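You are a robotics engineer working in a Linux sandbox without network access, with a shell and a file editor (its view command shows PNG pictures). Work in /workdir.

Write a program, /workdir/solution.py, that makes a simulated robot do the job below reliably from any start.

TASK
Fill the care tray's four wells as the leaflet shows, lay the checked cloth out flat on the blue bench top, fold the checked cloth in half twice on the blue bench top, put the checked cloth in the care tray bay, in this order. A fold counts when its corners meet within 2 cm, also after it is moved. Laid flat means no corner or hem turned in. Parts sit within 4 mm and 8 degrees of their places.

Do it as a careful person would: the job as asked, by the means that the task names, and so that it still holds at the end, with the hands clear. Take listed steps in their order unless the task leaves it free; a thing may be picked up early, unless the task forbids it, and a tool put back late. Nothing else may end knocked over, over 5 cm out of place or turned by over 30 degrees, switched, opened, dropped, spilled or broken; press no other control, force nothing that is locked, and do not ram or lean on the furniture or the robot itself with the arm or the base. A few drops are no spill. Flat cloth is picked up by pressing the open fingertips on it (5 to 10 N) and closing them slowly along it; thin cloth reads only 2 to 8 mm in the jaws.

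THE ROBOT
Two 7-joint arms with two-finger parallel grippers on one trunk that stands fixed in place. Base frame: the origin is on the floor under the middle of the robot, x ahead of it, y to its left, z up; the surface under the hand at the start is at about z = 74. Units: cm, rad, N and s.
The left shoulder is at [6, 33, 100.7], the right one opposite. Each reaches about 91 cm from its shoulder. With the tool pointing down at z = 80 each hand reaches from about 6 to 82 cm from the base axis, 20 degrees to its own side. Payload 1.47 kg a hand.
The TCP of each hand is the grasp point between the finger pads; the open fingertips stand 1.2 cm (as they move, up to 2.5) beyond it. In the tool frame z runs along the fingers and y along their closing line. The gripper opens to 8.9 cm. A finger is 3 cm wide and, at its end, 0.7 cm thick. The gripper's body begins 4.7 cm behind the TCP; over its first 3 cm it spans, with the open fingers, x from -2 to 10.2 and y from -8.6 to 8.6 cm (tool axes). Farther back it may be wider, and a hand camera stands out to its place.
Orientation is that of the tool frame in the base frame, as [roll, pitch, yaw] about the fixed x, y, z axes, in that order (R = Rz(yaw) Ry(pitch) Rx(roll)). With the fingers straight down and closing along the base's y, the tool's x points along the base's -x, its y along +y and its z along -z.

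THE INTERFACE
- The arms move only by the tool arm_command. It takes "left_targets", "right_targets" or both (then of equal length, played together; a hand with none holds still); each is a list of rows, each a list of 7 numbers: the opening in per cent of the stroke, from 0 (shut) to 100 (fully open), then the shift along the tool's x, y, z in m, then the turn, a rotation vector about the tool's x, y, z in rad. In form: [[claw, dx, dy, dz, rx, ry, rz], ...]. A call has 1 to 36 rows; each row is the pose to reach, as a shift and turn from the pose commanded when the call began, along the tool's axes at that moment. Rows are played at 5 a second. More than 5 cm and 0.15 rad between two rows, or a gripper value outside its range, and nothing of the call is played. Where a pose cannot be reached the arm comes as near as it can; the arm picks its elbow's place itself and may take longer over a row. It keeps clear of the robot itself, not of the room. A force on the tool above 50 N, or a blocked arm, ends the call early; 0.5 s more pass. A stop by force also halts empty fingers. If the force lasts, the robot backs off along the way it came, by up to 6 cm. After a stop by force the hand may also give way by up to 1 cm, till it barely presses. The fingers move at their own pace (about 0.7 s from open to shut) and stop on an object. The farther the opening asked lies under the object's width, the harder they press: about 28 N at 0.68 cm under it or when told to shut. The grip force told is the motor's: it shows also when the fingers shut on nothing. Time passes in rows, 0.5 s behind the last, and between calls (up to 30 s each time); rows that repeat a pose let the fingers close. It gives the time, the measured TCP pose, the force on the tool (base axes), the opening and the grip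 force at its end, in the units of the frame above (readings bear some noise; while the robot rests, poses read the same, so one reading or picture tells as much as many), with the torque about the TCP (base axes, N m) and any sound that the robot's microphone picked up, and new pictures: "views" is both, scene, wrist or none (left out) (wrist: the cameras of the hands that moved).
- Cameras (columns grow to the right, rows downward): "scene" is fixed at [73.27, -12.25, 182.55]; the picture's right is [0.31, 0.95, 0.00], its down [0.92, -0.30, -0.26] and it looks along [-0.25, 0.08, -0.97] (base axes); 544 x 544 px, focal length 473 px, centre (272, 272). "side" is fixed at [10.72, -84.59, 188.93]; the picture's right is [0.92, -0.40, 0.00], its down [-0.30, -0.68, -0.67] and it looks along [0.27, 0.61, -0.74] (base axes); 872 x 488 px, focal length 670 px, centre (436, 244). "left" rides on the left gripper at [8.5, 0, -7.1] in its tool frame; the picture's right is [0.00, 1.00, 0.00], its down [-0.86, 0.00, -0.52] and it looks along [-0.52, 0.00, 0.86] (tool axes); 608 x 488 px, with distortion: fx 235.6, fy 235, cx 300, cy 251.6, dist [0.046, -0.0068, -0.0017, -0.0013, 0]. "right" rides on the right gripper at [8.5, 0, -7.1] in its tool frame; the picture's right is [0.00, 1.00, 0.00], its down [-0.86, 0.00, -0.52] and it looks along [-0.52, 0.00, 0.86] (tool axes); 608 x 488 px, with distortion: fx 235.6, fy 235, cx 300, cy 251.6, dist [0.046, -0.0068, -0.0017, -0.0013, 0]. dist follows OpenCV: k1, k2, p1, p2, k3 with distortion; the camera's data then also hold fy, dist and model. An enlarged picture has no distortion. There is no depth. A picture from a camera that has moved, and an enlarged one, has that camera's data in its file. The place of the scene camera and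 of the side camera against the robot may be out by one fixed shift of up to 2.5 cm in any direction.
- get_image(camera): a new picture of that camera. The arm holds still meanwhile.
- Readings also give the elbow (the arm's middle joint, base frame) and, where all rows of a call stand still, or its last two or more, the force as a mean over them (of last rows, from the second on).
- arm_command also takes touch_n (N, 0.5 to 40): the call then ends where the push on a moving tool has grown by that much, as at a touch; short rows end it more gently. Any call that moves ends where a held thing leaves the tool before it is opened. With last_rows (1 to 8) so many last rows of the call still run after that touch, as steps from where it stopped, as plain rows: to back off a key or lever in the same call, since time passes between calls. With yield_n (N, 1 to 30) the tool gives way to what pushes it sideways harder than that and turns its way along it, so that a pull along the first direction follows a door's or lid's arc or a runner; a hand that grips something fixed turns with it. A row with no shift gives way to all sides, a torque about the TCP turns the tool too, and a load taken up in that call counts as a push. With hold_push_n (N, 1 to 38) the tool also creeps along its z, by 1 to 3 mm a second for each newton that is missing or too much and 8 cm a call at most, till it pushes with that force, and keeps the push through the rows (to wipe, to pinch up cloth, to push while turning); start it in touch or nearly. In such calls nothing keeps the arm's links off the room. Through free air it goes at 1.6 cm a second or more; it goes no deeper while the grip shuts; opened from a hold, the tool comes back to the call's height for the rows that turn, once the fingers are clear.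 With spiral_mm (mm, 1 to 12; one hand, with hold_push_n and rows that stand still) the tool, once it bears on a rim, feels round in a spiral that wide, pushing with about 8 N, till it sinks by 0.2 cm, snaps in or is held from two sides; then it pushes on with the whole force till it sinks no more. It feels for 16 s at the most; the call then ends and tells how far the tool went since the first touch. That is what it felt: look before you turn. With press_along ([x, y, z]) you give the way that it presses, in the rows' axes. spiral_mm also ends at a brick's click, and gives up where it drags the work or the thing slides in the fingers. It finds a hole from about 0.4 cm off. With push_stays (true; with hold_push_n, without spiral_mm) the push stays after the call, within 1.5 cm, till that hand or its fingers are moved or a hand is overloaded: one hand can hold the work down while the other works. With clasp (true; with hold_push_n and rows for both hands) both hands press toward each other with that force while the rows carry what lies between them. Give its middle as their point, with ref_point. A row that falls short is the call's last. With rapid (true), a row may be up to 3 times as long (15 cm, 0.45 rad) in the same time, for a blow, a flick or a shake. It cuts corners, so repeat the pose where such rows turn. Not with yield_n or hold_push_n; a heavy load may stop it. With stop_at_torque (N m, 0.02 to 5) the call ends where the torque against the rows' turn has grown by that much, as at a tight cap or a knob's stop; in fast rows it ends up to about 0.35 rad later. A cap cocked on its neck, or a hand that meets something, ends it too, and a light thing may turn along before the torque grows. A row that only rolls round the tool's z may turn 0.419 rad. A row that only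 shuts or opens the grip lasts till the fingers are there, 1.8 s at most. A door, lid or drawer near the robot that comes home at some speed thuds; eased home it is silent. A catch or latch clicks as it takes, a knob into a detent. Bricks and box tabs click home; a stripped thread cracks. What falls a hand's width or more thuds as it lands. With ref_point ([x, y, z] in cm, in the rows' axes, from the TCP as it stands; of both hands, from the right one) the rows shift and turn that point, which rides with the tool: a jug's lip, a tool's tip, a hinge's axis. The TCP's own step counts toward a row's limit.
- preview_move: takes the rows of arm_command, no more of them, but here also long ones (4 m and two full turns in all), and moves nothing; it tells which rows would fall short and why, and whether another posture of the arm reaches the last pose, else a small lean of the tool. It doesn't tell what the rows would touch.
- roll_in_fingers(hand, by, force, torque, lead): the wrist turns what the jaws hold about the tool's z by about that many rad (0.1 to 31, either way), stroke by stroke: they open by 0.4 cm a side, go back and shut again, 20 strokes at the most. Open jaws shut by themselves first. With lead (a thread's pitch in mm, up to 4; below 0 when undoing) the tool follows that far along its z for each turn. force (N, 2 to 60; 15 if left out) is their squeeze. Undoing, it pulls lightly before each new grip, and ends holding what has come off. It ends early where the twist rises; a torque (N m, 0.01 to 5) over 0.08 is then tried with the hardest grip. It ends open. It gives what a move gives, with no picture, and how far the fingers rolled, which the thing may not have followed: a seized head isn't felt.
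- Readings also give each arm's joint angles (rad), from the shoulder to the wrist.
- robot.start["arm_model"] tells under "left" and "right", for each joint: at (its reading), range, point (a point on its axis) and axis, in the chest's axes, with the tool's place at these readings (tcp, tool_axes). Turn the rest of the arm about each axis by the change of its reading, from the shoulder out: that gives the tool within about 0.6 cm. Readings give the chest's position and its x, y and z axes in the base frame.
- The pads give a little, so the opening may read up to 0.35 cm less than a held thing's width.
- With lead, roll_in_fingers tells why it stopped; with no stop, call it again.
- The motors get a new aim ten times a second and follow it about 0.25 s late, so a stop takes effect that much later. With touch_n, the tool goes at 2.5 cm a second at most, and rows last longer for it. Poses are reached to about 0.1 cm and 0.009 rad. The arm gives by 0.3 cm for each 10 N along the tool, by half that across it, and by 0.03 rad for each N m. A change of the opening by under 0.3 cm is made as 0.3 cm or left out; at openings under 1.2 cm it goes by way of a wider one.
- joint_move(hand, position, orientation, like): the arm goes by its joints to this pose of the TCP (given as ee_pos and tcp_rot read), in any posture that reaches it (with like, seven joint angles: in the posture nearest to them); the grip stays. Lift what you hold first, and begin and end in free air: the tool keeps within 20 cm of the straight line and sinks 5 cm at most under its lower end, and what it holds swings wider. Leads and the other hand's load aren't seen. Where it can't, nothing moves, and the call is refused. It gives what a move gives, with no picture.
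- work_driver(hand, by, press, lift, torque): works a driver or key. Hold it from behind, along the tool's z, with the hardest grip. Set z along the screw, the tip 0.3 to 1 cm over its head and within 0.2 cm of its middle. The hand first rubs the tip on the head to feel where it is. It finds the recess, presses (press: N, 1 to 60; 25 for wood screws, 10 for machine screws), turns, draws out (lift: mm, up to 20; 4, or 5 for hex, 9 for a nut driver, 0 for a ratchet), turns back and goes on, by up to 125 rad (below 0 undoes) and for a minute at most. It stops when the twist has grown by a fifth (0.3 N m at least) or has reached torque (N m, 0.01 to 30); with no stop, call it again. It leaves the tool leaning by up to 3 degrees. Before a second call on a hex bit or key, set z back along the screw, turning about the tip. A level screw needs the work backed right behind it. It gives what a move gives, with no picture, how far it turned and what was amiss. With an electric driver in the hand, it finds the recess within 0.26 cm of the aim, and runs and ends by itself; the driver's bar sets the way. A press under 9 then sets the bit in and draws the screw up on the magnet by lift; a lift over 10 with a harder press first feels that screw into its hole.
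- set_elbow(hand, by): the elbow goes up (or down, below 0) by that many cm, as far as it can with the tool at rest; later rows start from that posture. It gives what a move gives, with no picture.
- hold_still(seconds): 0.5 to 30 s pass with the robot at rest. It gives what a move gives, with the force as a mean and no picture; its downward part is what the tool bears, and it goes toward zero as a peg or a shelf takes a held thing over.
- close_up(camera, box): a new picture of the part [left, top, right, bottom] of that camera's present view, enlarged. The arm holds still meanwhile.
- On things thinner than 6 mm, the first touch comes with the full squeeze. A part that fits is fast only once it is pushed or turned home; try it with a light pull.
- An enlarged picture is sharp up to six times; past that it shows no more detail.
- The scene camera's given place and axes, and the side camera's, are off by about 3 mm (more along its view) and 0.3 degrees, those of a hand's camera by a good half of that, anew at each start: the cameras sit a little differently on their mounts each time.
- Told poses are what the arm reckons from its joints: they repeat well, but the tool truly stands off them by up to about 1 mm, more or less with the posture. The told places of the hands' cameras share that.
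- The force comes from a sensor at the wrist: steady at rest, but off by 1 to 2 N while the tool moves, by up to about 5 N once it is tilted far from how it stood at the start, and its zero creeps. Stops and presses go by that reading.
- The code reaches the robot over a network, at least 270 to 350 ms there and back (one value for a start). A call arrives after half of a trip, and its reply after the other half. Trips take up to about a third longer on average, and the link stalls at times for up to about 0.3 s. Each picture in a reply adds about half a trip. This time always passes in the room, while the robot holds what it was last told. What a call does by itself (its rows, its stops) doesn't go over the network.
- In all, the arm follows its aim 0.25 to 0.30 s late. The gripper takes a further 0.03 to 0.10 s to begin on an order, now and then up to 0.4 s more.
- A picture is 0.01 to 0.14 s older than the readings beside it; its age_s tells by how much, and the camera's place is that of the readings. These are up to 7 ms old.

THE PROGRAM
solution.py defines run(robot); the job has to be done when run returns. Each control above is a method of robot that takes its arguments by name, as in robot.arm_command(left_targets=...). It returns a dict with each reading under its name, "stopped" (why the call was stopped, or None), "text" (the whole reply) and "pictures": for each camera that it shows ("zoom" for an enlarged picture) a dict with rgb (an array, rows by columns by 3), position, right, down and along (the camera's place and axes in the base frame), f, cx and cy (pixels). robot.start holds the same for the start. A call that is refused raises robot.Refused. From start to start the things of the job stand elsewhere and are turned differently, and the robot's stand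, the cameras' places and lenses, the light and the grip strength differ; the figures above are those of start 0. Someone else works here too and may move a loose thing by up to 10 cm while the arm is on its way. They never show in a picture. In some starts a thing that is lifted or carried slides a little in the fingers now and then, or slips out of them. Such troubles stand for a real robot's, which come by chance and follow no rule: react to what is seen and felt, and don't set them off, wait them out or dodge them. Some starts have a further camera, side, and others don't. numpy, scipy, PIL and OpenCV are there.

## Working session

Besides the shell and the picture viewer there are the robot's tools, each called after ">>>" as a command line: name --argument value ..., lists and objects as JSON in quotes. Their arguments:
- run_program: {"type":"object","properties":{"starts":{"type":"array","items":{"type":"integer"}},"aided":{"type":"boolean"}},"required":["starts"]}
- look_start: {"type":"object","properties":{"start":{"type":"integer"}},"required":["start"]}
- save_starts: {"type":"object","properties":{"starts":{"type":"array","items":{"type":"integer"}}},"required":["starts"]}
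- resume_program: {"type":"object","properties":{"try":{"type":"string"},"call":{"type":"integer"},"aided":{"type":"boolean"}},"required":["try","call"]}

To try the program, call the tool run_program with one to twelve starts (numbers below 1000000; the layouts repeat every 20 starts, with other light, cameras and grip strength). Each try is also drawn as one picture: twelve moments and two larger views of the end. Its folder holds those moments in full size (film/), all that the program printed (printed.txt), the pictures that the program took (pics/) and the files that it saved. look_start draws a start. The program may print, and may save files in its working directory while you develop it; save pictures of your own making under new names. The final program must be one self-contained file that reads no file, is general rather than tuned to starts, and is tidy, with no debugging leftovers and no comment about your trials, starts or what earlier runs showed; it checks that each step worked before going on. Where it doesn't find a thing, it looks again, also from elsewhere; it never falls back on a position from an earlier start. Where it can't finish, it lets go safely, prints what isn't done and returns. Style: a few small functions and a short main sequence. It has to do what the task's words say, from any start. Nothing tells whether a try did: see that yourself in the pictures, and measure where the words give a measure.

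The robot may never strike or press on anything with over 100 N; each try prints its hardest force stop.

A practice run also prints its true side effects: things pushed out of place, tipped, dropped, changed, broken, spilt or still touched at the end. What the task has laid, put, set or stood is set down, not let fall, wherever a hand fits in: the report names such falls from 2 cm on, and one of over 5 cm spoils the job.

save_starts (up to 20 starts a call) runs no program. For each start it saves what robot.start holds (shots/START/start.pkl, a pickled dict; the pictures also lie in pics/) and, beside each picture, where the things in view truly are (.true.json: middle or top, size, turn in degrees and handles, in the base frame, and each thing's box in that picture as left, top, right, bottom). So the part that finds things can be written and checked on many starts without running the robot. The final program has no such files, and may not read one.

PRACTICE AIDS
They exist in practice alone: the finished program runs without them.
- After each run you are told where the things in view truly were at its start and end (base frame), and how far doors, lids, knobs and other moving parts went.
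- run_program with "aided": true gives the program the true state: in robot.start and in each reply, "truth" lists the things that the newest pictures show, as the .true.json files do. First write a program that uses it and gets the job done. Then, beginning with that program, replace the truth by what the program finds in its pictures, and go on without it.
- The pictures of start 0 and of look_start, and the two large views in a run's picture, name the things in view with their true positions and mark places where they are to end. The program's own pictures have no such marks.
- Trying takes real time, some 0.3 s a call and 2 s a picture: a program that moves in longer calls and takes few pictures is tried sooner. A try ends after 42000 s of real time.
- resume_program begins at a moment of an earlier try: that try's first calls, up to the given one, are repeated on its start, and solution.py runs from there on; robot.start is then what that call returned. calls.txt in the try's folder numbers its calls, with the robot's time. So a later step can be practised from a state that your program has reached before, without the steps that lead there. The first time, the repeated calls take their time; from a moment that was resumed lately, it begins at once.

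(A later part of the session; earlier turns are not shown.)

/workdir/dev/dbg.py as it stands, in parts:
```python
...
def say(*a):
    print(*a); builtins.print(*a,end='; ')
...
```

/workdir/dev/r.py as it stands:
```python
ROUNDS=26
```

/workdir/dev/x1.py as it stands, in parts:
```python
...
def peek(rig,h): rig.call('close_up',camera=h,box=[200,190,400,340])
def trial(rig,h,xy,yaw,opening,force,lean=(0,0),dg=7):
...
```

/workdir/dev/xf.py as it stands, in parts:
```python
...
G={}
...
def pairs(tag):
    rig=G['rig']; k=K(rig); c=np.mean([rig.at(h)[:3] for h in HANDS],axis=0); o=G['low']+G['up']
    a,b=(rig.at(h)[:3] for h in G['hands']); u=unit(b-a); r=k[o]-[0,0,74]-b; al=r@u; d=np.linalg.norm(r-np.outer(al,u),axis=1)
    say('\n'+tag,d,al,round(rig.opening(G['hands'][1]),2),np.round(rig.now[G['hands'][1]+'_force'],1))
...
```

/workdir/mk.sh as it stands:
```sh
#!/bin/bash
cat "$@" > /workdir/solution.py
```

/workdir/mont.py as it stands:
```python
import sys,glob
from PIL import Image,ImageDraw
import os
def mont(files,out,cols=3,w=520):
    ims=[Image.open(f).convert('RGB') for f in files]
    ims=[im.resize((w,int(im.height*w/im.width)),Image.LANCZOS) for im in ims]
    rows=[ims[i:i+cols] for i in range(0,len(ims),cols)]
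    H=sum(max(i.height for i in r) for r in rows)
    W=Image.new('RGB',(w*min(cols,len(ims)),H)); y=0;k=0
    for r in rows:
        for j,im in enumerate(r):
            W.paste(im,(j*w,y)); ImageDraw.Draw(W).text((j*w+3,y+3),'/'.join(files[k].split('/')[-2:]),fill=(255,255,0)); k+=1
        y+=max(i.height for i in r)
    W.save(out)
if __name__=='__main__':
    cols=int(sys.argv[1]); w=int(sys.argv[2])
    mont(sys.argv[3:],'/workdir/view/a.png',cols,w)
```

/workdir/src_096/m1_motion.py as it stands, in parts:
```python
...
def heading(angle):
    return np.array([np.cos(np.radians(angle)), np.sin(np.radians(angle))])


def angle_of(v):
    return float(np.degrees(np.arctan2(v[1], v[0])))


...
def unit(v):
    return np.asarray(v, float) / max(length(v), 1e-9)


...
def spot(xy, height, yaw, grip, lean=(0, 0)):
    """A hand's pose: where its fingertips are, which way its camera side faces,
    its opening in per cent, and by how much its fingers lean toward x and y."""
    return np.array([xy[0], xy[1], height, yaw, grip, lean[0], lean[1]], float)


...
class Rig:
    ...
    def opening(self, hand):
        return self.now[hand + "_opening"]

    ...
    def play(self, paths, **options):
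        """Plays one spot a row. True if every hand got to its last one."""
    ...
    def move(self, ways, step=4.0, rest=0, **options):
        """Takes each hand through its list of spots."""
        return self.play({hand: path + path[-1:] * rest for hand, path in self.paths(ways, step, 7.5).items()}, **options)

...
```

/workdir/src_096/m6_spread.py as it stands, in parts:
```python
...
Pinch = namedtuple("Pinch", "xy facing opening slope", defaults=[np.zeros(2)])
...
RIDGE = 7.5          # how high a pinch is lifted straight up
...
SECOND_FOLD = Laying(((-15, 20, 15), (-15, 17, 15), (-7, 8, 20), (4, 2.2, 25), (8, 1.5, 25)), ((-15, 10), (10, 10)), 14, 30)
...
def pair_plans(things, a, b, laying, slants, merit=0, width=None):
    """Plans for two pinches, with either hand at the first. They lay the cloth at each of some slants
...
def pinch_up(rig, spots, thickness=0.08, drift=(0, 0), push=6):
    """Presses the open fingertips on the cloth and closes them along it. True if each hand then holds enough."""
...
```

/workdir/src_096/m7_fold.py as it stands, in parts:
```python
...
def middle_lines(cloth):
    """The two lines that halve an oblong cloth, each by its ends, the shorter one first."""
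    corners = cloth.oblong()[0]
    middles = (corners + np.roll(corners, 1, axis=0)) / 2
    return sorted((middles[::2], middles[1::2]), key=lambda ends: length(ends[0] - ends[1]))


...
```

View /workdir/view/a.png

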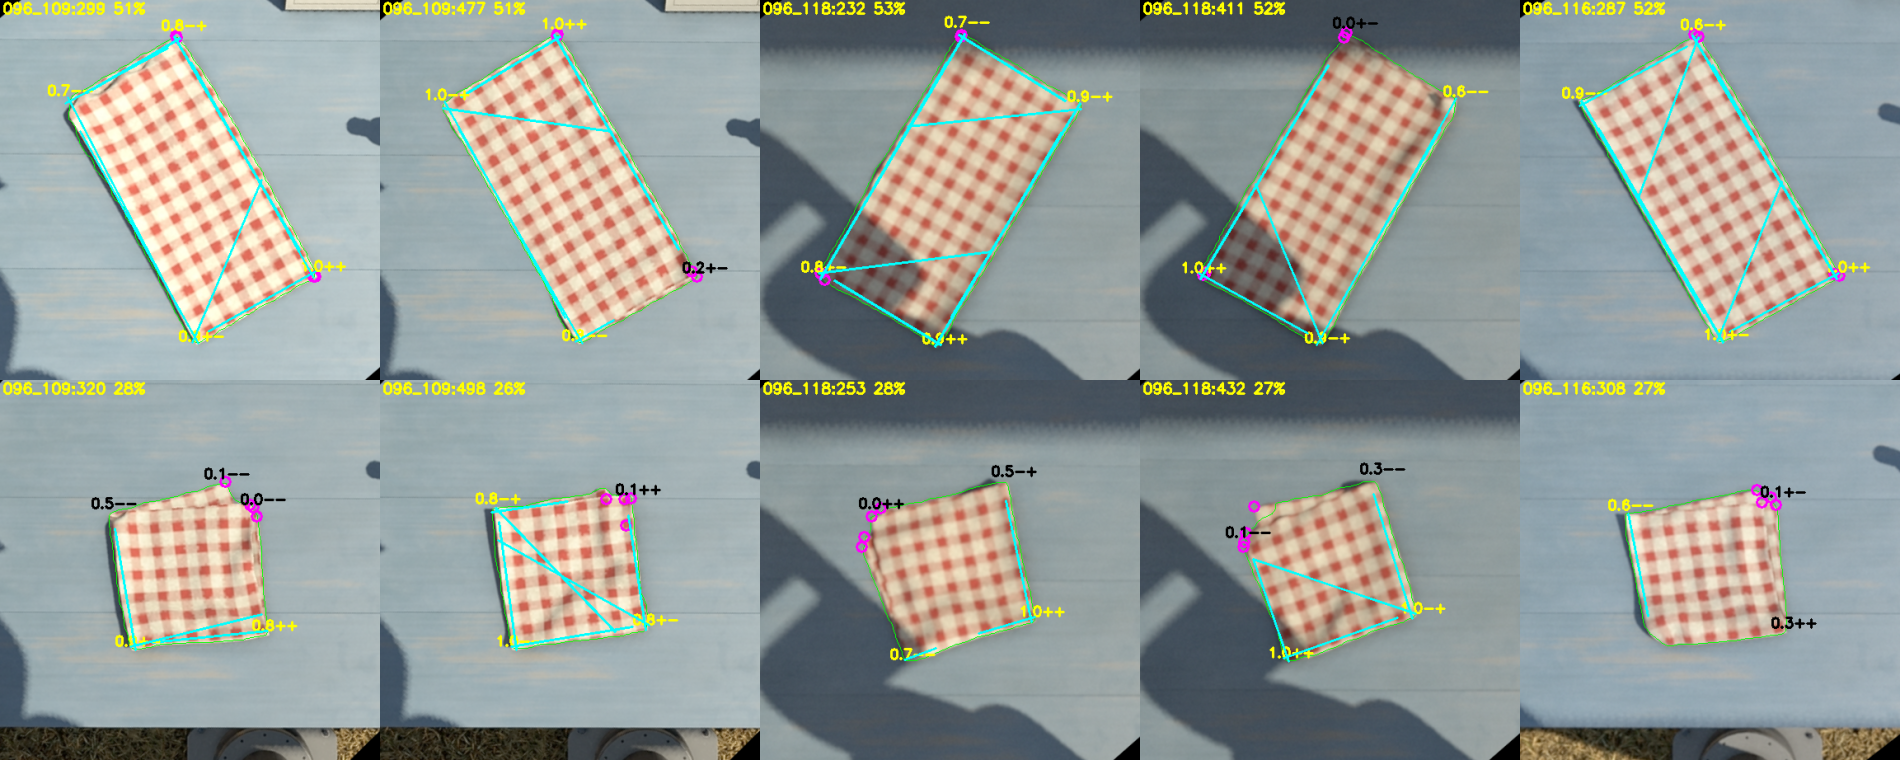

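```bash
cd /workdir && cat dev/xb.sh; cat dev/xf.py; ls -d runs/08[5-9]* runs/09[0-2]*; for d in runs/08[7-9]* runs/090*; do echo == $d; cat $d/printed.txt | cut -c1-330; echo; done; cat dev/xh.py
```

```text
#!/bin/bash
cd /workdir; ./mk.sh src/m[0-7]*.py dev/dbg.py dev/r.py dev/xh.py dev/xf.py "$@"
ROUNDS=30
G={}
def setup(robot):
    rig,T=begin(robot); k=K(rig); t=tr(rig); mid=np.array(t.get('centre',t.get('top'))[:2])
    T.cloth=mid; cloth=look_at_cloth(rig,T); k=K(rig)
    side=angle_of(cloth.centre-k[:,:2].mean(0))
    G.update(rig=rig,T=T,k0=k,cloth=cloth,side=side)
    return rig,T,cloth,side
def order(plan):
    k=G['k0']; (first,c),(second,h)=((hand,w[ONTO]) for hand,w in plan.ways.items())
    G['out']=out=unit(h[:2]-c[:2]); G['mid']=h[:2]
    turn=plan.ways[second][-1,3]-h[3]; lead=heading(plan.direction-turn); G['lead']=turned(out,90)*np.sign(turned(out,90)@lead)
    a=(k[:,:2]-h[:2])@G['lead']; low=list(np.argsort(-a)[:2]); up=list(np.argsort(a)[:2])
    G['low'],G['up']=low,up
def flat_state(tag):
    k=K(G['rig']); o=G['low']+G['up']; say(tag,np.abs((k[o,:2]-G['mid'])@G['lead']),(k[o,:2]-G['mid'])@G['out'],k[o,2]-74)
def fin_state(tag,plan):
    k=K(G['rig']); o=G['low']+G['up']; r=np.c_[turned(k[:,:2]-plan.middle,-plan.direction),k[:,2]-74][o]
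    say(tag,r[:,0]-r[:,0].min(),r[:,1]-r[:,1].mean(),r[:,2],np.round(mism(k)[1],1))
def cc(rig,tag=''):
    k=K(rig); o=G['low']+G['up']; say('\n'+tag,k[o,2]-k[o,2].min(),round(k[o,2].min()-74,1))
def trial(robot,take,jitter=(0,0,0,0)):
    global pinch_doubled
    rig,T,cloth,side=setup(robot)
    plan=first_possible(rig,second_fold_plans(T,cloth,side)); order(plan)
    for (hand,way),j in zip(plan.ways.items(),(jitter[:2],jitter[2:])): way[:UP+1,:2]+=j[0]*G['lead']+j[1]*G['out']
    flat_state('start')
    pinch_doubled=take
    ok=relay(rig,T,plan); fin_state('\nlaid %s'%ok,plan)
    return rig,T,plan
def pairs(tag):
    rig=G['rig']; k=K(rig); c=np.mean([rig.at(h)[:3] for h in HANDS],axis=0); o=G['low']+G['up']
    a,b=(rig.at(h)[:3] for h in G['hands']); u=unit(b-a); r=k[o]-[0,0,74]-b; al=r@u; d=np.linalg.norm(r-np.outer(al,u),axis=1)
    say('\n'+tag,d,al,round(rig.opening(G['hands'][1]),2),np.round(rig.now[G['hands'][1]+'_force'],1))
def widen(W,hand,out,by,down):
    w=W[hand]
    for i in range(UP,len(w)):
        w[i,:2]+=by*turned(out,w[i,3]-w[ONTO,3]); w[i,2]=max(w[i,2]-down,0.8)
runs/085_start92
runs/086_start92
runs/087_start92
runs/088_start92
runs/089_start92
runs/090_start92
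runs/091_start92
runs/092_start92
== runs/087_start92
3: 51% (0.6) {'left': [[49.0, 23.0, 0.0, 119.0], [49.0, 23.0, 20.0, 119.0], [63.0, 27.0, 20.0, 105.0], [63.0, 27.0, 17.0, 105.0]], 'right': [[55.0, 12.0, 0.0, 299.0], [55.0, 12.0, 20.0, 299.0], [67.0, 15.0, 20.0, 285.0], [67.0, 15.0, 17.0, 285.0]]}; 
shut [15.0, 13.5, 13.6, 14.5] [0.5, 1.5, 1.7, 0.7] 0.44 [0.5, 0.1, 2.4]; 
high [15.3, 12.9, 13.1, 15.0] [1.6, 2.3, 2.7, 1.0] 0.4 [-0.2, -0.3, -0.4]; 
across [15.3, 13.1, 12.8, 15.0] [1.3, 1.6, 3.3, 0.8] 0.4 [0.4, 0.1, -0.8]; 
ready [15.3, 13.1, 12.8, 15.0] [1.6, 1.8, 3.4, 1.0] 0.4 [0.4, -0.2, 0.2]; 
laid [0.0, 3.7, 1.6, 0.1] [-0.3, 0.3, 0.8, -0.8] [0.1, 0.5, 0.7, 0.3] 3.8; 

== runs/088_start92
3: 52% (0.6) 
pinched [16.7, 16.4, 16.5, 16.2] [0.4, 0.7, 0.7, 0.5] [0.1, 0.1, 0.3, 0.1]; 
z4 l0 [16.2, 15.9, 16.0, 15.8] [0.1, 0.4, 0.4, 0.1] [0.1, 0.1, 0.3, 0.1]; 
z4 l15 [16.0, 15.5, 15.8, 15.6] [0.0, 0.3, 0.3, 0.1] [0.1, 0.2, 0.3, 0.1]; 
z4 l30 [15.8, 15.3, 15.5, 15.3] [0.0, 0.3, 0.3, 0.1] [0.1, 0.2, 0.3, 0.1]; 
z4 l45 [15.2, 14.7, 15.0, 14.9] [0.1, 0.3, 0.3, -0.1] [0.1, 0.2, 0.3, 0.1]; 
z6 l45 [14.0, 13.4, 13.8, 13.6] [-0.4, -0.3, -0.2, -0.5] [0.1, 0.2, 0.3, 0.1]; 

== runs/089_start92
3: 52% (0.6) 
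lifted [14.5, 14.1, 14.2, 14.0] [-0.6, -0.5, -0.2, -0.3] 4.88 [-0.2, -0.4, -0.1]; 
shut [13.2, 12.6, 13.6, 13.5] [-0.4, -0.2, -0.1, -0.3] 0.65 [-0.1, -0.2, 0.2]; 
ready [13.3, 12.5, 12.9, 13.0] [1.1, 0.9, -0.2, 0.9] 0.65 [0.5, 0.2, -0.2]; 
laid [0.0, 3.5, 0.3, 0.2] [0.1, -0.4, 0.4, -0.1] [0.5, 1.2, 1.7, 0.7] 3.5; 

== runs/090_start92
3: 52% (0.6) 
lifted [14.3, 13.8, 14.1, 14.0] [-0.5, -0.3, -0.2, -0.3] 4.88 [0.0, -0.1, 0.1]; 
shut [13.4, 12.9, 13.3, 13.2] [-0.4, -0.2, 0.1, -0.1] 0.44 [0.3, 0.1, 0.0]; 
level [13.1, 12.6, 12.7, 12.8] [-0.2, 0.1, 0.3, 0.1] 0.44 [0.0, 0.1, -0.2]; 
ready [14.0, 13.0, 12.7, 13.6] [2.0, 1.6, 2.4, 1.9] 0.44 [0.6, 0.0, -0.6]; 
laid [0.0, 1.9, 0.6, 0.1] [-0.2, -0.1, 0.4, -0.1] [0.1, 0.2, 0.6, 0.3] 1.9; 

ROUNDS=10
def K(rig): return np.array(tr(rig)["own_corners"])
np.set_printoptions(linewidth=200,suppress=True); _s=say
def say(*a): _s(*[np.round(x,1).tolist() if hasattr(x,"tolist") and x.dtype!=bool else x for x in a])
def peek(rig,h,box=(170,170,430,370)): rig.call('close_up',camera=h,box=list(box))
def begin(robot):
    import pickle
    rig=Rig(robot); T=Things()
    robot.start['pictures']={h:dict(cx=300,cy=251.6,f=235.6,rgb=np.zeros((488,608,3))) for h in HANDS}
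    if 'arm_model' not in robot.start: robot.start['arm_model']=ARM
    t=[t for t in robot.start['truth'] if t['name']=='blue bench top'][0]; b=np.array(t.get('top',t.get('centre'))[:2])
    T.tray=Tray(b+(-16.4,-33),0); T.near_edge=b[0]-34; T.left_edge=b[1]+62; T.leaflet=(b[0]+12.5,b[1]-9); T.note_placed(PARTS)
    return rig,T
ARM={'left': {'at': [0.69551, -0.24819, -0.24295, 2.03872, -0.06091, 1.34425, -2.66826], 'range': [[-3.05433, 3.05433], [-2.02458, 2.05949], [-3.05433, 3.05433], [-0.05236, 3.15905], [-3.05433, 3.05433], [-1.65806, 3.10669], [-3.05433, 3.05433]], 'point': [[6.0, 33.0, 0.0], [6.0, 33.0, 0.0], [0.47, 37.61, 28.4], [5.07, 35.42, 29.65], [36.54, 19.83, 29.51], [36.54, 19.83, 29.51], [43.31, 16.36, 19.81]], 'axis': [[0.0, 0.0, -1.0], [0.6408, 0.7677, 0.0], [0.1886, -0.1574, -0.9694], [0.443, 0.8946, -0.0591], [-0.8673, 0.4443, 0.2244], [0.456, 0.89, 0.0002], [-0.0002, -0.0001, 1.0]], 'slides': [False, False, False, False, False, False, False], 'tcp': [43.31, 16.36, 4.83], 'tool_axes': [[-1.0, 0.0001, -0.0002], [0.0001, 1.0, 0.0001], [0.0002, 0.0001, -1.0]]}, 'right': {'at': [1.44443, -0.39863, -0.86272, 2.06106, -0.30683, 1.35734, -2.45201], 'range': [[-3.05433, 3.05433], [-2.02458, 2.05949], [-3.05433, 3.05433], [-0.05236, 3.15905], [-3.05433, 3.05433], [-1.65806, 3.10669], [-3.05433, 3.05433]], 'point': [[6.0, -33.0, 0.0], [6.0, -33.0, 0.0], [4.57, -44.28, 27.0], [8.92, -41.66, 28.33], [37.45, -21.19, 28.31], [37.45, -21.19, 28.31], [43.32, -16.35, 18.62]], 'axis': [[0.0, 0.0, 1.0], [-0.992, 0.126, 0.0], [-0.0489, -0.385, 0.9216], [-0.557, 0.7764, 0.2948], [0.7544, 0.6215, -0.2113], [-0.6359, 0.7718, -0.0005], [0.0007, 0.0, -1.0]], 'slides': [False, False, False, False, False, False, False], 'tcp': [43.33, -16.35, 3.64], 'tool_axes': [[-1.0, 0.0004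, -0.0007], [0.0004, 1.0, 0.0], [0.0007, 0.0, -1.0]]}}
```

```bash
cd /workdir && cat > dev/x35.py <<'EOF'
def take(rig, spots):
    (first, crease), (second, hems) = spots.items(); G['hands']=(first,second)
    if not (rig.move({hand: [s + [0, 0, 6, 0, 0, 0, 0]] for hand, s in spots.items()}) and pinch_up(rig, {first: crease})): return False
    say('crease',round(rig.opening(first),2))
    shutting = [spot(hems[:2], 1.2, hems[3], grip, hems[5:]) for grip in (hems[4], 30, 0, 0)]
    lifting = [spot(crease[:2], height, crease[3], 0, crease[5:]) for height in (3,RIDGE)]
    rig.move({first: lifting, second: shutting[:1] * 2}, step=1.2); pairs('lifted'); peek(rig,second,(210,170,390,350))
    rig.play({second: shutting[1:2]*2}); pairs('half'); peek(rig,second,(210,170,390,350))
    rig.play({second: shutting[2:]}); pairs('shut'); peek(rig,second,(210,170,390,350))
    return True
def cc(rig,tag=''):
    pairs(tag); peek(rig,G['hands'][1],(210,170,390,350))
def run(robot): trial(robot,take)
EOF
dev/xb.sh dev/x35.py
```

```text
(no output)
```

>>> resume_program --try "096_start109" --call 297 --aided true

```text
start 109: the program ran to its end; ended at 824 s after 22 calls; force stops 0; side effects: none; picture: runs/097_start109/film.png
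truly, at the start (base frame, cm): flax oil bottle middle [70.5, -28.9, 78.9], turned -106.0 degrees; wax tin middle [72.2, -10.5, 75.7], turned -6.0 degrees; scouring salt jar middle [61.4, -11.1, 77.5], turned -177.0 degrees; pot brush middle [69.2, -43.8, 77.5], turned 105.0 degrees; checked cloth middle [55.7, 36.2, 75.7], its own corners [[48.5, 40.3, 74.1], [44.8, 31.4, 75.0], [59.8, 41.4, 77.7], [57.6, 47.1, 74.1]], 23% lying open; blue bench top top [68.0, 5.0, 74.0], turned -90.0 degrees; care tray bay top [48.5, -28.0, 74.6], turned -90.0 degrees; care tray middle [51.6, -28.0, 75.4], turned -90.0 degrees
truly, at the end (base frame, cm): flax oil bottle middle [62.4, -19.8, 80.3], turned -39.0 degrees; wax tin middle [62.5, -25.3, 77.1], turned 136.0 degrees; scouring salt jar middle [62.5, -30.9, 78.9], turned 32.0 degrees; pot brush middle [62.5, -36.2, 78.9], turned 105.0 degrees; checked cloth middle [52.0, 13.3, 74.5], its own corners [[59.0, 5.5, 74.7], [59.8, 5.7, 74.6], [62.8, 9.5, 74.8], [60.8, 6.5, 74.7]], 28% lying open; blue bench top top [68.0, 5.0, 74.0], turned -90.0 degrees; care tray bay top [48.5, -28.0, 74.6], turned -90.0 degrees; care tray middle [51.6, -28.0, 75.4], turned -90.0 degrees
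3: 52% (0.2) start [16.8, 16.7, 17.0, 16.7] [1.7, 1.6, 1.8, 1.8] [0.2, 0.1, 0.1, 0.3]; crease 0.4; 
lifted [14.1, 14.1, 14.8, 14.5] [-1.1, -1.2, -1.2, -1.4] 4.88 [-0.1, 0.2, -0.3]; 
half [13.2, 13.2, 14.7, 14.3] [-0.7, -0.8, -1.1, -1.2] 2.68 [0.1, -0.1, -0.2]; 
shut [11.8, 11.9, 14.3, 13.4] [-0.1, -0.2, -1.2, -1.0] 0.48 [-0.1, 0.0, -0.2]; 
hang [11.9, 12.2, 15.8, 12.6] [2.3, 2.2, -0.6, 1.7] 0.48 [0.1, 0.4, -0.4]; 
laid True [4.7, 3.9, 0.0, 2.7] [0.8, 0.9, -2.0, 0.3] [0.7, 0.6, 0.8, 0.7] 5.5;
```

>>> resume_program --try "096_start118" --call 230 --aided true

```text
start 118: the program ran to its end; ended at 627 s after 22 calls; force stops 0; side effects: none; picture: runs/098_start118/film.png
truly, at the start (base frame, cm): flax oil bottle middle [55.9, -57.5, 78.9], turned 161.0 degrees; wax tin middle [53.2, -23.2, 75.7], turned 21.0 degrees; scouring salt jar middle [59.1, -49.4, 77.5], turned -178.0 degrees; pot brush middle [61.5, -9.0, 77.5], turned -175.0 degrees; checked cloth middle [41.7, 27.5, 75.8], its own corners [[38.5, 32.4, 74.1], [30.9, 29.7, 75.2], [48.1, 27.5, 74.9], [52.6, 33.6, 74.1]], 25% lying open; blue bench top top [53.0, -10.0, 74.0], turned -90.0 degrees; care tray bay top [33.5, -43.0, 74.6], turned -90.0 degrees; care tray middle [36.6, -43.0, 75.4], turned -90.0 degrees; leaflet middle [75.7, -46.7, 87.3], turned -90.0 degrees
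truly, at the end (base frame, cm): flax oil bottle middle [47.4, -34.9, 80.3], turned 148.0 degrees; wax tin middle [47.5, -40.2, 77.1], turned -10.0 degrees; scouring salt jar middle [47.4, -46.0, 78.9], turned 179.0 degrees; pot brush middle [47.4, -51.1, 78.9], turned -178.0 degrees; checked cloth middle [46.8, 3.0, 74.5], its own corners [[50.9, 13.2, 74.3], [54.8, 10.9, 74.6], [51.9, 13.3, 74.9], [49.9, 13.3, 74.1]], 28% lying open; blue bench top top [53.0, -10.0, 74.0], turned -90.0 degrees; care tray bay top [33.5, -43.0, 74.6], turned -90.0 degrees; care tray middle [36.6, -43.0, 75.4], turned -90.0 degrees
3: 53% (0.9) start [17.2, 16.8, 16.8, 16.6] [1.4, 2.2, 2.0, 2.0] [0.1, 0.4, 0.6, 0.3]; crease 0.47; 
lifted [15.3, 15.0, 15.1, 14.9] [-2.1, -1.5, -1.8, -1.6] 4.96 [-0.6, 0.1, -0.1]; 
half [14.8, 14.3, 15.1, 15.0] [-1.9, -1.4, -1.9, -1.7] 2.53 [-0.5, 0.2, -0.2]; 
shut [13.6, 13.2, 13.5, 13.8] [-1.3, -0.8, -1.1, -1.2] 0.4 [-0.9, 0.1, 0.2]; 
hang [14.1, 13.1, 13.9, 16.2] [1.4, 1.7, 0.4, -2.4] 0.4 [-0.9, 0.1, 0.4]; 
laid True [3.2, 4.1, 2.2, 0.0] [-0.8, -1.1, -0.6, 2.5] [0.3, 0.1, 0.9, 0.6] 5.5;
```

```bash
cd /workdir; ls runs | tail -3
```

```text
096_start118
097_start109
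098_start118
```

```bash
cd /workdir; ls runs/097_start109/pics runs/098_start118/pics | head -30; python3 mont.py 4 450 $(ls runs/097_start109/pics/*zoom*.png | tail -4) $(ls runs/098_start118/pics/*zoom*.png | tail -4)
```

```text
runs/097_start109/pics:
350_zoom.json
350_zoom.png
360_zoom.json
360_zoom.png
362_zoom.json
362_zoom.png
364_zoom.json
364_zoom.png
367_zoom.json
367_zoom.png

runs/098_start118/pics:
280_zoom.json
280_zoom.png
289_zoom.json
289_zoom.png
291_zoom.json
291_zoom.png
293_zoom.json
293_zoom.png
297_zoom.json
297_zoom.png
```

View /workdir/view/a.png

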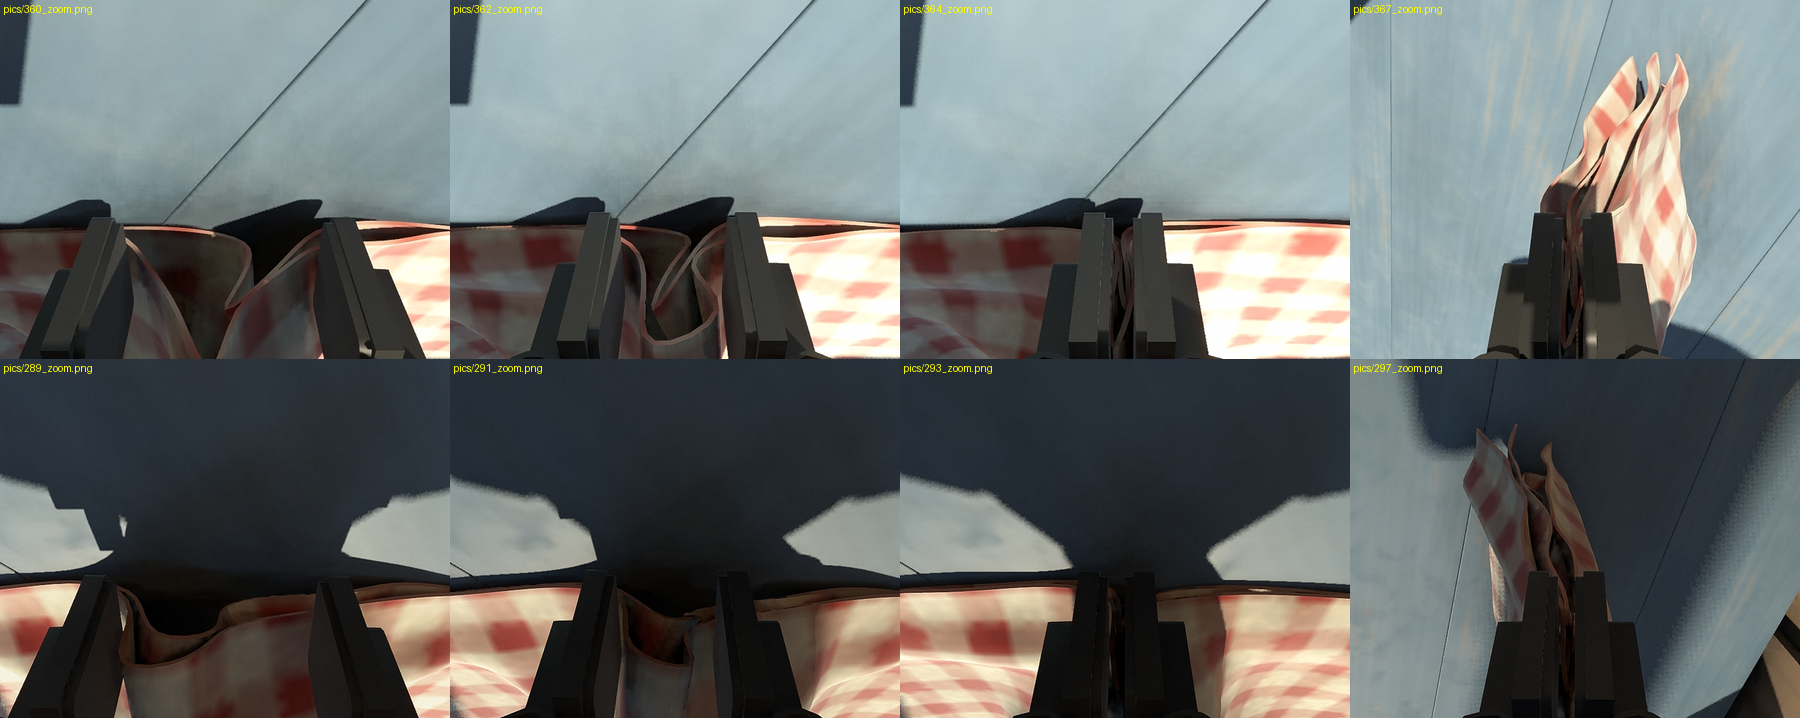

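```bash
cd /workdir && sed -i 's/^def run(robot): trial(robot,take)/def run(robot):\n    global second_fold_plans\n    second_fold_plans=sfp\n    trial(robot,take)/' dev/x35.py && cat >> dev/x35.py <<'EOF'
INSET=2.0
def sfp(things, cloth, crease_side):
    hems, crease = sorted(middle_lines(cloth)[0], key=lambda xy: xy @ heading(crease_side))
    along = unit(crease - hems)
    for facing in angle_of(along) + np.array([90, -90]):
        pinches = Pinch(crease - 2 * along, facing, 55), Pinch(hems + INSET*along, facing, 55, 20 * along)
        yield from (plan for plan in pair_plans(things, *pinches, SECOND_FOLD, (15, 0, 30)) if heading(plan.direction)[0] < 0)
EOF
dev/xb.sh dev/x35.py
```

```text
(no output)
```

>>> resume_program --try "096_start109" --call 297 --aided true

```text
start 109: the program ran to its end; ended at 825 s after 22 calls; force stops 0; side effects: none; picture: runs/099_start109/film.png
truly, at the start (base frame, cm): flax oil bottle middle [70.5, -28.9, 78.9], turned -106.0 degrees; wax tin middle [72.2, -10.5, 75.7], turned -6.0 degrees; scouring salt jar middle [61.4, -11.1, 77.5], turned -177.0 degrees; pot brush middle [69.2, -43.8, 77.5], turned 105.0 degrees; checked cloth middle [55.7, 36.2, 75.7], its own corners [[48.5, 40.3, 74.1], [44.8, 31.4, 75.0], [59.8, 41.4, 77.7], [57.6, 47.1, 74.1]], 23% lying open; blue bench top top [68.0, 5.0, 74.0], turned -90.0 degrees; care tray bay top [48.5, -28.0, 74.6], turned -90.0 degrees; care tray middle [51.6, -28.0, 75.4], turned -90.0 degrees
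truly, at the end (base frame, cm): flax oil bottle middle [62.4, -19.8, 80.3], turned -39.0 degrees; wax tin middle [62.5, -25.3, 77.1], turned 136.0 degrees; scouring salt jar middle [62.5, -30.9, 78.9], turned 32.0 degrees; pot brush middle [62.5, -36.2, 78.9], turned 105.0 degrees; checked cloth middle [52.1, 12.8, 74.5], its own corners [[59.2, 5.0, 74.6], [60.0, 5.7, 74.4], [63.0, 8.8, 74.6], [60.8, 6.0, 74.9]], 28% lying open; blue bench top top [68.0, 5.0, 74.0], turned -90.0 degrees; care tray bay top [48.5, -28.0, 74.6], turned -90.0 degrees; care tray middle [51.6, -28.0, 75.4], turned -90.0 degrees
3: 52% (0.2) start [16.8, 16.7, 17.0, 16.8] [2.8, 2.6, 2.7, 2.7] [0.2, 0.1, 0.1, 0.3]; crease 0.36; 
lifted [14.4, 14.4, 15.3, 14.9] [-0.4, -0.4, -0.2, -0.3] 4.8 [0.0, 0.1, -0.2]; 
half [13.6, 13.5, 15.1, 14.5] [-0.2, -0.2, -0.3, -0.2] 2.52 [-0.1, 0.0, 0.0]; 
shut [11.8, 11.7, 14.7, 13.5] [1.0, 0.9, -0.2, 0.2] 0.48 [0.0, 0.4, -0.1]; 
hang [11.8, 12.1, 15.7, 12.6] [3.3, 3.3, 1.0, 2.8] 0.48 [0.2, 0.0, -0.3]; 
laid True [4.7, 3.7, 0.0, 2.8] [0.9, 0.5, -1.8, 0.4] [0.6, 0.4, 0.6, 0.9] 5.4;
```

>>> resume_program --try "096_start118" --call 230 --aided true

```text
start 118: the program ran to its end; ended at 626 s after 22 calls; force stops 0; side effects: none; picture: runs/100_start118/film.png
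truly, at the start (base frame, cm): flax oil bottle middle [55.9, -57.5, 78.9], turned 161.0 degrees; wax tin middle [53.2, -23.2, 75.7], turned 21.0 degrees; scouring salt jar middle [59.1, -49.4, 77.5], turned -178.0 degrees; pot brush middle [61.5, -9.0, 77.5], turned -175.0 degrees; checked cloth middle [41.7, 27.5, 75.8], its own corners [[38.5, 32.4, 74.1], [30.9, 29.7, 75.2], [48.1, 27.5, 74.9], [52.6, 33.6, 74.1]], 25% lying open; blue bench top top [53.0, -10.0, 74.0], turned -90.0 degrees; care tray bay top [33.5, -43.0, 74.6], turned -90.0 degrees; care tray middle [36.6, -43.0, 75.4], turned -90.0 degrees; leaflet middle [75.7, -46.7, 87.3], turned -90.0 degrees
truly, at the end (base frame, cm): flax oil bottle middle [47.4, -34.9, 80.3], turned 148.0 degrees; wax tin middle [47.5, -40.2, 77.1], turned -10.0 degrees; scouring salt jar middle [47.4, -46.0, 78.9], turned 179.0 degrees; pot brush middle [47.4, -51.1, 78.9], turned -178.0 degrees; checked cloth middle [45.9, 4.2, 74.4], its own corners [[50.8, 14.4, 74.3], [50.9, 14.4, 74.6], [50.6, 14.5, 74.9], [49.6, 14.3, 74.1]], 26% lying open; blue bench top top [53.0, -10.0, 74.0], turned -90.0 degrees; care tray bay top [33.5, -43.0, 74.6], turned -90.0 degrees; care tray middle [36.6, -43.0, 75.4], turned -90.0 degrees
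3: 53% (0.9) start [17.2, 16.8, 16.8, 16.6] [2.5, 3.3, 2.9, 2.9] [0.1, 0.4, 0.6, 0.3]; crease 0.44; 
lifted [15.4, 14.9, 14.7, 14.4] [-1.0, -0.5, -0.8, -0.6] 4.96 [-0.7, 0.1, 0.2]; 
half [14.4, 14.0, 14.3, 14.1] [-0.8, -0.4, -0.8, -0.7] 2.53 [-0.8, -0.2, 0.1]; 
shut [13.3, 12.9, 13.5, 13.4] [-0.2, 0.3, -0.3, -0.2] 0.72 [-0.8, -0.1, 0.3]; 
hang [13.6, 13.0, 12.9, 13.7] [2.9, 3.0, 2.4, 2.2] 0.68 [-0.9, 0.1, 0.3]; 
laid True [0.1, 1.3, 0.3, 0.0] [0.1, -0.1, -0.1, 0.1] [0.3, 0.1, 0.9, 0.6] 1.3;
```

```bash
cd /workdir; python3 mont.py 4 450 $(ls runs/099_start109/pics/*zoom*.png | tail -4) $(ls runs/100_start118/pics/*zoom*.png | tail -4)
```

```text
(no output)
```

```bash
cd /workdir; sed -i 's/Pinch(hems + INSET\*along, facing, 55, 20 \* along)/Pinch(hems + INSET*along, facing, 34, 20 * along)/; s/(hems\[4\], 30, 0, 0)/(hems[4], 18, 0, 0)/' dev/x35.py && dev/xb.sh dev/x35.py
```

```text
(no output)
```

>>> resume_program --try "096_start109" --call 297 --aided true

```text
start 109: the program ran to its end; ended at 827 s after 22 calls; force stops 0; side effects: none; picture: runs/101_start109/film.png
truly, at the start (base frame, cm): flax oil bottle middle [70.5, -28.9, 78.9], turned -106.0 degrees; wax tin middle [72.2, -10.5, 75.7], turned -6.0 degrees; scouring salt jar middle [61.4, -11.1, 77.5], turned -177.0 degrees; pot brush middle [69.2, -43.8, 77.5], turned 105.0 degrees; checked cloth middle [55.7, 36.2, 75.7], its own corners [[48.5, 40.3, 74.1], [44.8, 31.4, 75.0], [59.8, 41.4, 77.7], [57.6, 47.1, 74.1]], 23% lying open; blue bench top top [68.0, 5.0, 74.0], turned -90.0 degrees; care tray bay top [48.5, -28.0, 74.6], turned -90.0 degrees; care tray middle [51.6, -28.0, 75.4], turned -90.0 degrees
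truly, at the end (base frame, cm): flax oil bottle middle [62.4, -19.8, 80.3], turned -39.0 degrees; wax tin middle [62.5, -25.3, 77.1], turned 136.0 degrees; scouring salt jar middle [62.5, -30.9, 78.9], turned 32.0 degrees; pot brush middle [62.5, -36.2, 78.9], turned 105.0 degrees; checked cloth middle [53.0, 17.3, 75.0], its own corners [[61.3, 7.4, 74.6], [54.8, 26.9, 74.1], [64.4, 19.1, 76.5], [61.2, 7.2, 75.4]], 34% lying open; blue bench top top [68.0, 5.0, 74.0], turned -90.0 degrees; care tray bay top [48.5, -28.0, 74.6], turned -90.0 degrees; care tray middle [51.6, -28.0, 75.4], turned -90.0 degrees
3: 52% (0.2) start [16.8, 16.7, 17.0, 16.8] [2.8, 2.6, 2.7, 2.7] [0.2, 0.1, 0.1, 0.3]; crease 0.28; 
lifted [14.8, 14.7, 16.0, 15.5] [-0.7, -0.7, -1.4, -1.6] 2.96 [-0.1, 0.2, 0.0]; 
half [14.6, 14.6, 15.6, 14.9] [-0.7, -0.7, -1.3, -1.4] 1.56 [-0.2, 0.2, 0.1]; 
shut [13.4, 14.3, 14.8, 13.5] [0.2, -0.6, -1.0, -0.7] 0.28 [0.0, 0.3, 0.5]; 
hang [14.0, 17.4, 17.0, 14.3] [1.6, -15.3, -6.4, 1.0] 0.28 [0.0, 0.3, -0.5]; 
laid True [6.0, 7.3, 0.0, 6.2] [7.7, -12.8, -2.8, 7.9] [0.6, 0.1, 2.5, 1.4] 20.7;
```

```bash
cd /workdir; python3 mont.py 4 450 $(ls runs/099_start109/pics/*zoom*.png | tail -4) $(ls runs/101_start109/pics/*zoom*.png | tail -4)
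```

```text
(no output)
```

View /workdir/view/a.png

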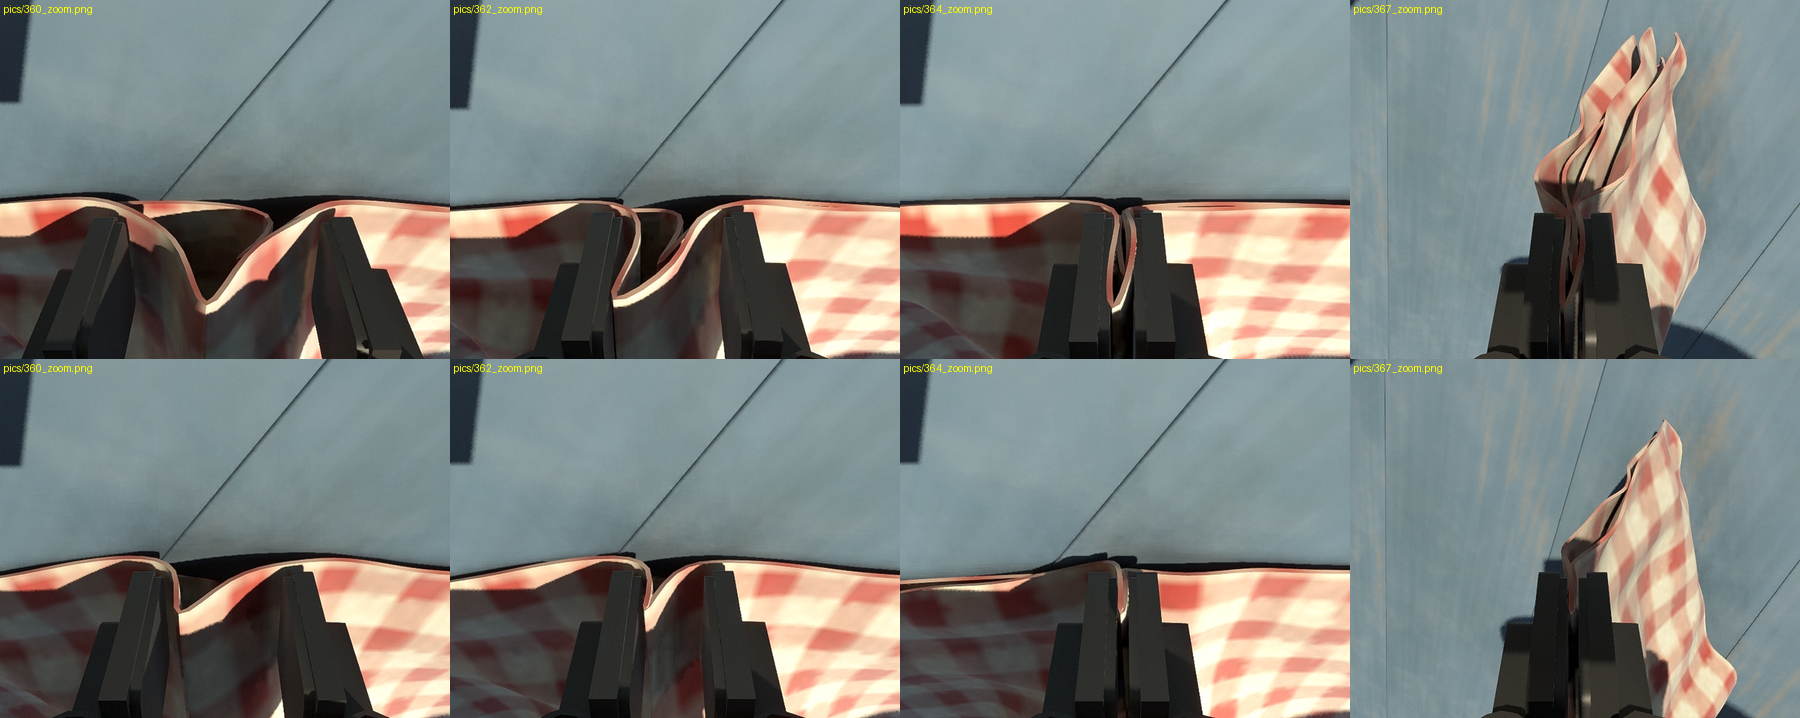

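```bash
cd /workdir; sed -i 's/facing, 34, 20 \* along)/facing, 55, 20 * along)/; s/(hems\[4\], 18, 0, 0)/(hems[4], 30, 0, 0)/; s/crease - 2 \* along/crease - 1.2 * along/' dev/x35.py && sed -i "s/say('crease',round(rig.opening(first),2))/say('crease',round(rig.opening(first),2)); peek(rig,first,(210,170,390,350))/; s/pairs('half'); peek(rig,second,/pairs('half'); peek(rig,first,/" dev/x35.py && dev/xb.sh dev/x35.py
```

```text
(no output)
```

>>> resume_program --try "096_start109" --call 297 --aided true

```text
start 109: the program ran to its end; ended at 825 s after 23 calls; force stops 0; side effects: none; picture: runs/102_start109/film.png
truly, at the start (base frame, cm): flax oil bottle middle [70.5, -28.9, 78.9], turned -106.0 degrees; wax tin middle [72.2, -10.5, 75.7], turned -6.0 degrees; scouring salt jar middle [61.4, -11.1, 77.5], turned -177.0 degrees; pot brush middle [69.2, -43.8, 77.5], turned 105.0 degrees; checked cloth middle [55.7, 36.2, 75.7], its own corners [[48.5, 40.3, 74.1], [44.8, 31.4, 75.0], [59.8, 41.4, 77.7], [57.6, 47.1, 74.1]], 23% lying open; blue bench top top [68.0, 5.0, 74.0], turned -90.0 degrees; care tray bay top [48.5, -28.0, 74.6], turned -90.0 degrees; care tray middle [51.6, -28.0, 75.4], turned -90.0 degrees
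truly, at the end (base frame, cm): flax oil bottle middle [62.4, -19.8, 80.3], turned -39.0 degrees; wax tin middle [62.5, -25.3, 77.1], turned 136.0 degrees; scouring salt jar middle [62.5, -30.9, 78.9], turned 32.0 degrees; pot brush middle [62.5, -36.2, 78.9], turned 105.0 degrees; checked cloth middle [51.8, 12.0, 74.5], its own corners [[59.5, 4.9, 74.2], [60.7, 5.4, 74.1], [61.4, 5.5, 74.5], [59.4, 4.3, 74.9]], 27% lying open; blue bench top top [68.0, 5.0, 74.0], turned -90.0 degrees; care tray bay top [48.5, -28.0, 74.6], turned -90.0 degrees; care tray middle [51.6, -28.0, 75.4], turned -90.0 degrees
3: 52% (0.2) start [16.8, 16.7, 17.0, 16.8] [2.8, 2.6, 2.7, 2.7] [0.2, 0.1, 0.1, 0.3]; crease 0.36; 
lifted [13.9, 14.2, 14.5, 14.0] [0.0, 0.1, 0.0, -0.1] 4.88 [0.1, 0.3, -0.3]; 
half [13.4, 13.7, 13.8, 13.0] [0.0, 0.1, 0.3, 0.3] 2.68 [0.2, 0.1, -0.3]; 
shut [12.1, 12.6, 13.1, 11.9] [0.5, 0.4, 0.4, 0.7] 0.6 [0.2, 0.0, 0.7]; 
hang [11.9, 12.7, 13.3, 10.5] [3.2, 3.0, 2.7, 3.8] 0.44 [-0.1, 0.4, -0.4]; 
laid True [2.0, 0.7, 0.0, 2.2] [-0.1, -0.2, -0.2, 0.5] [0.2, 0.1, 0.5, 0.9] 2.3;
```

```bash
cd /workdir; python3 mont.py 5 380 $(ls runs/102_start109/pics/*zoom*.png | tail -5)
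```

```text
(no output)
```

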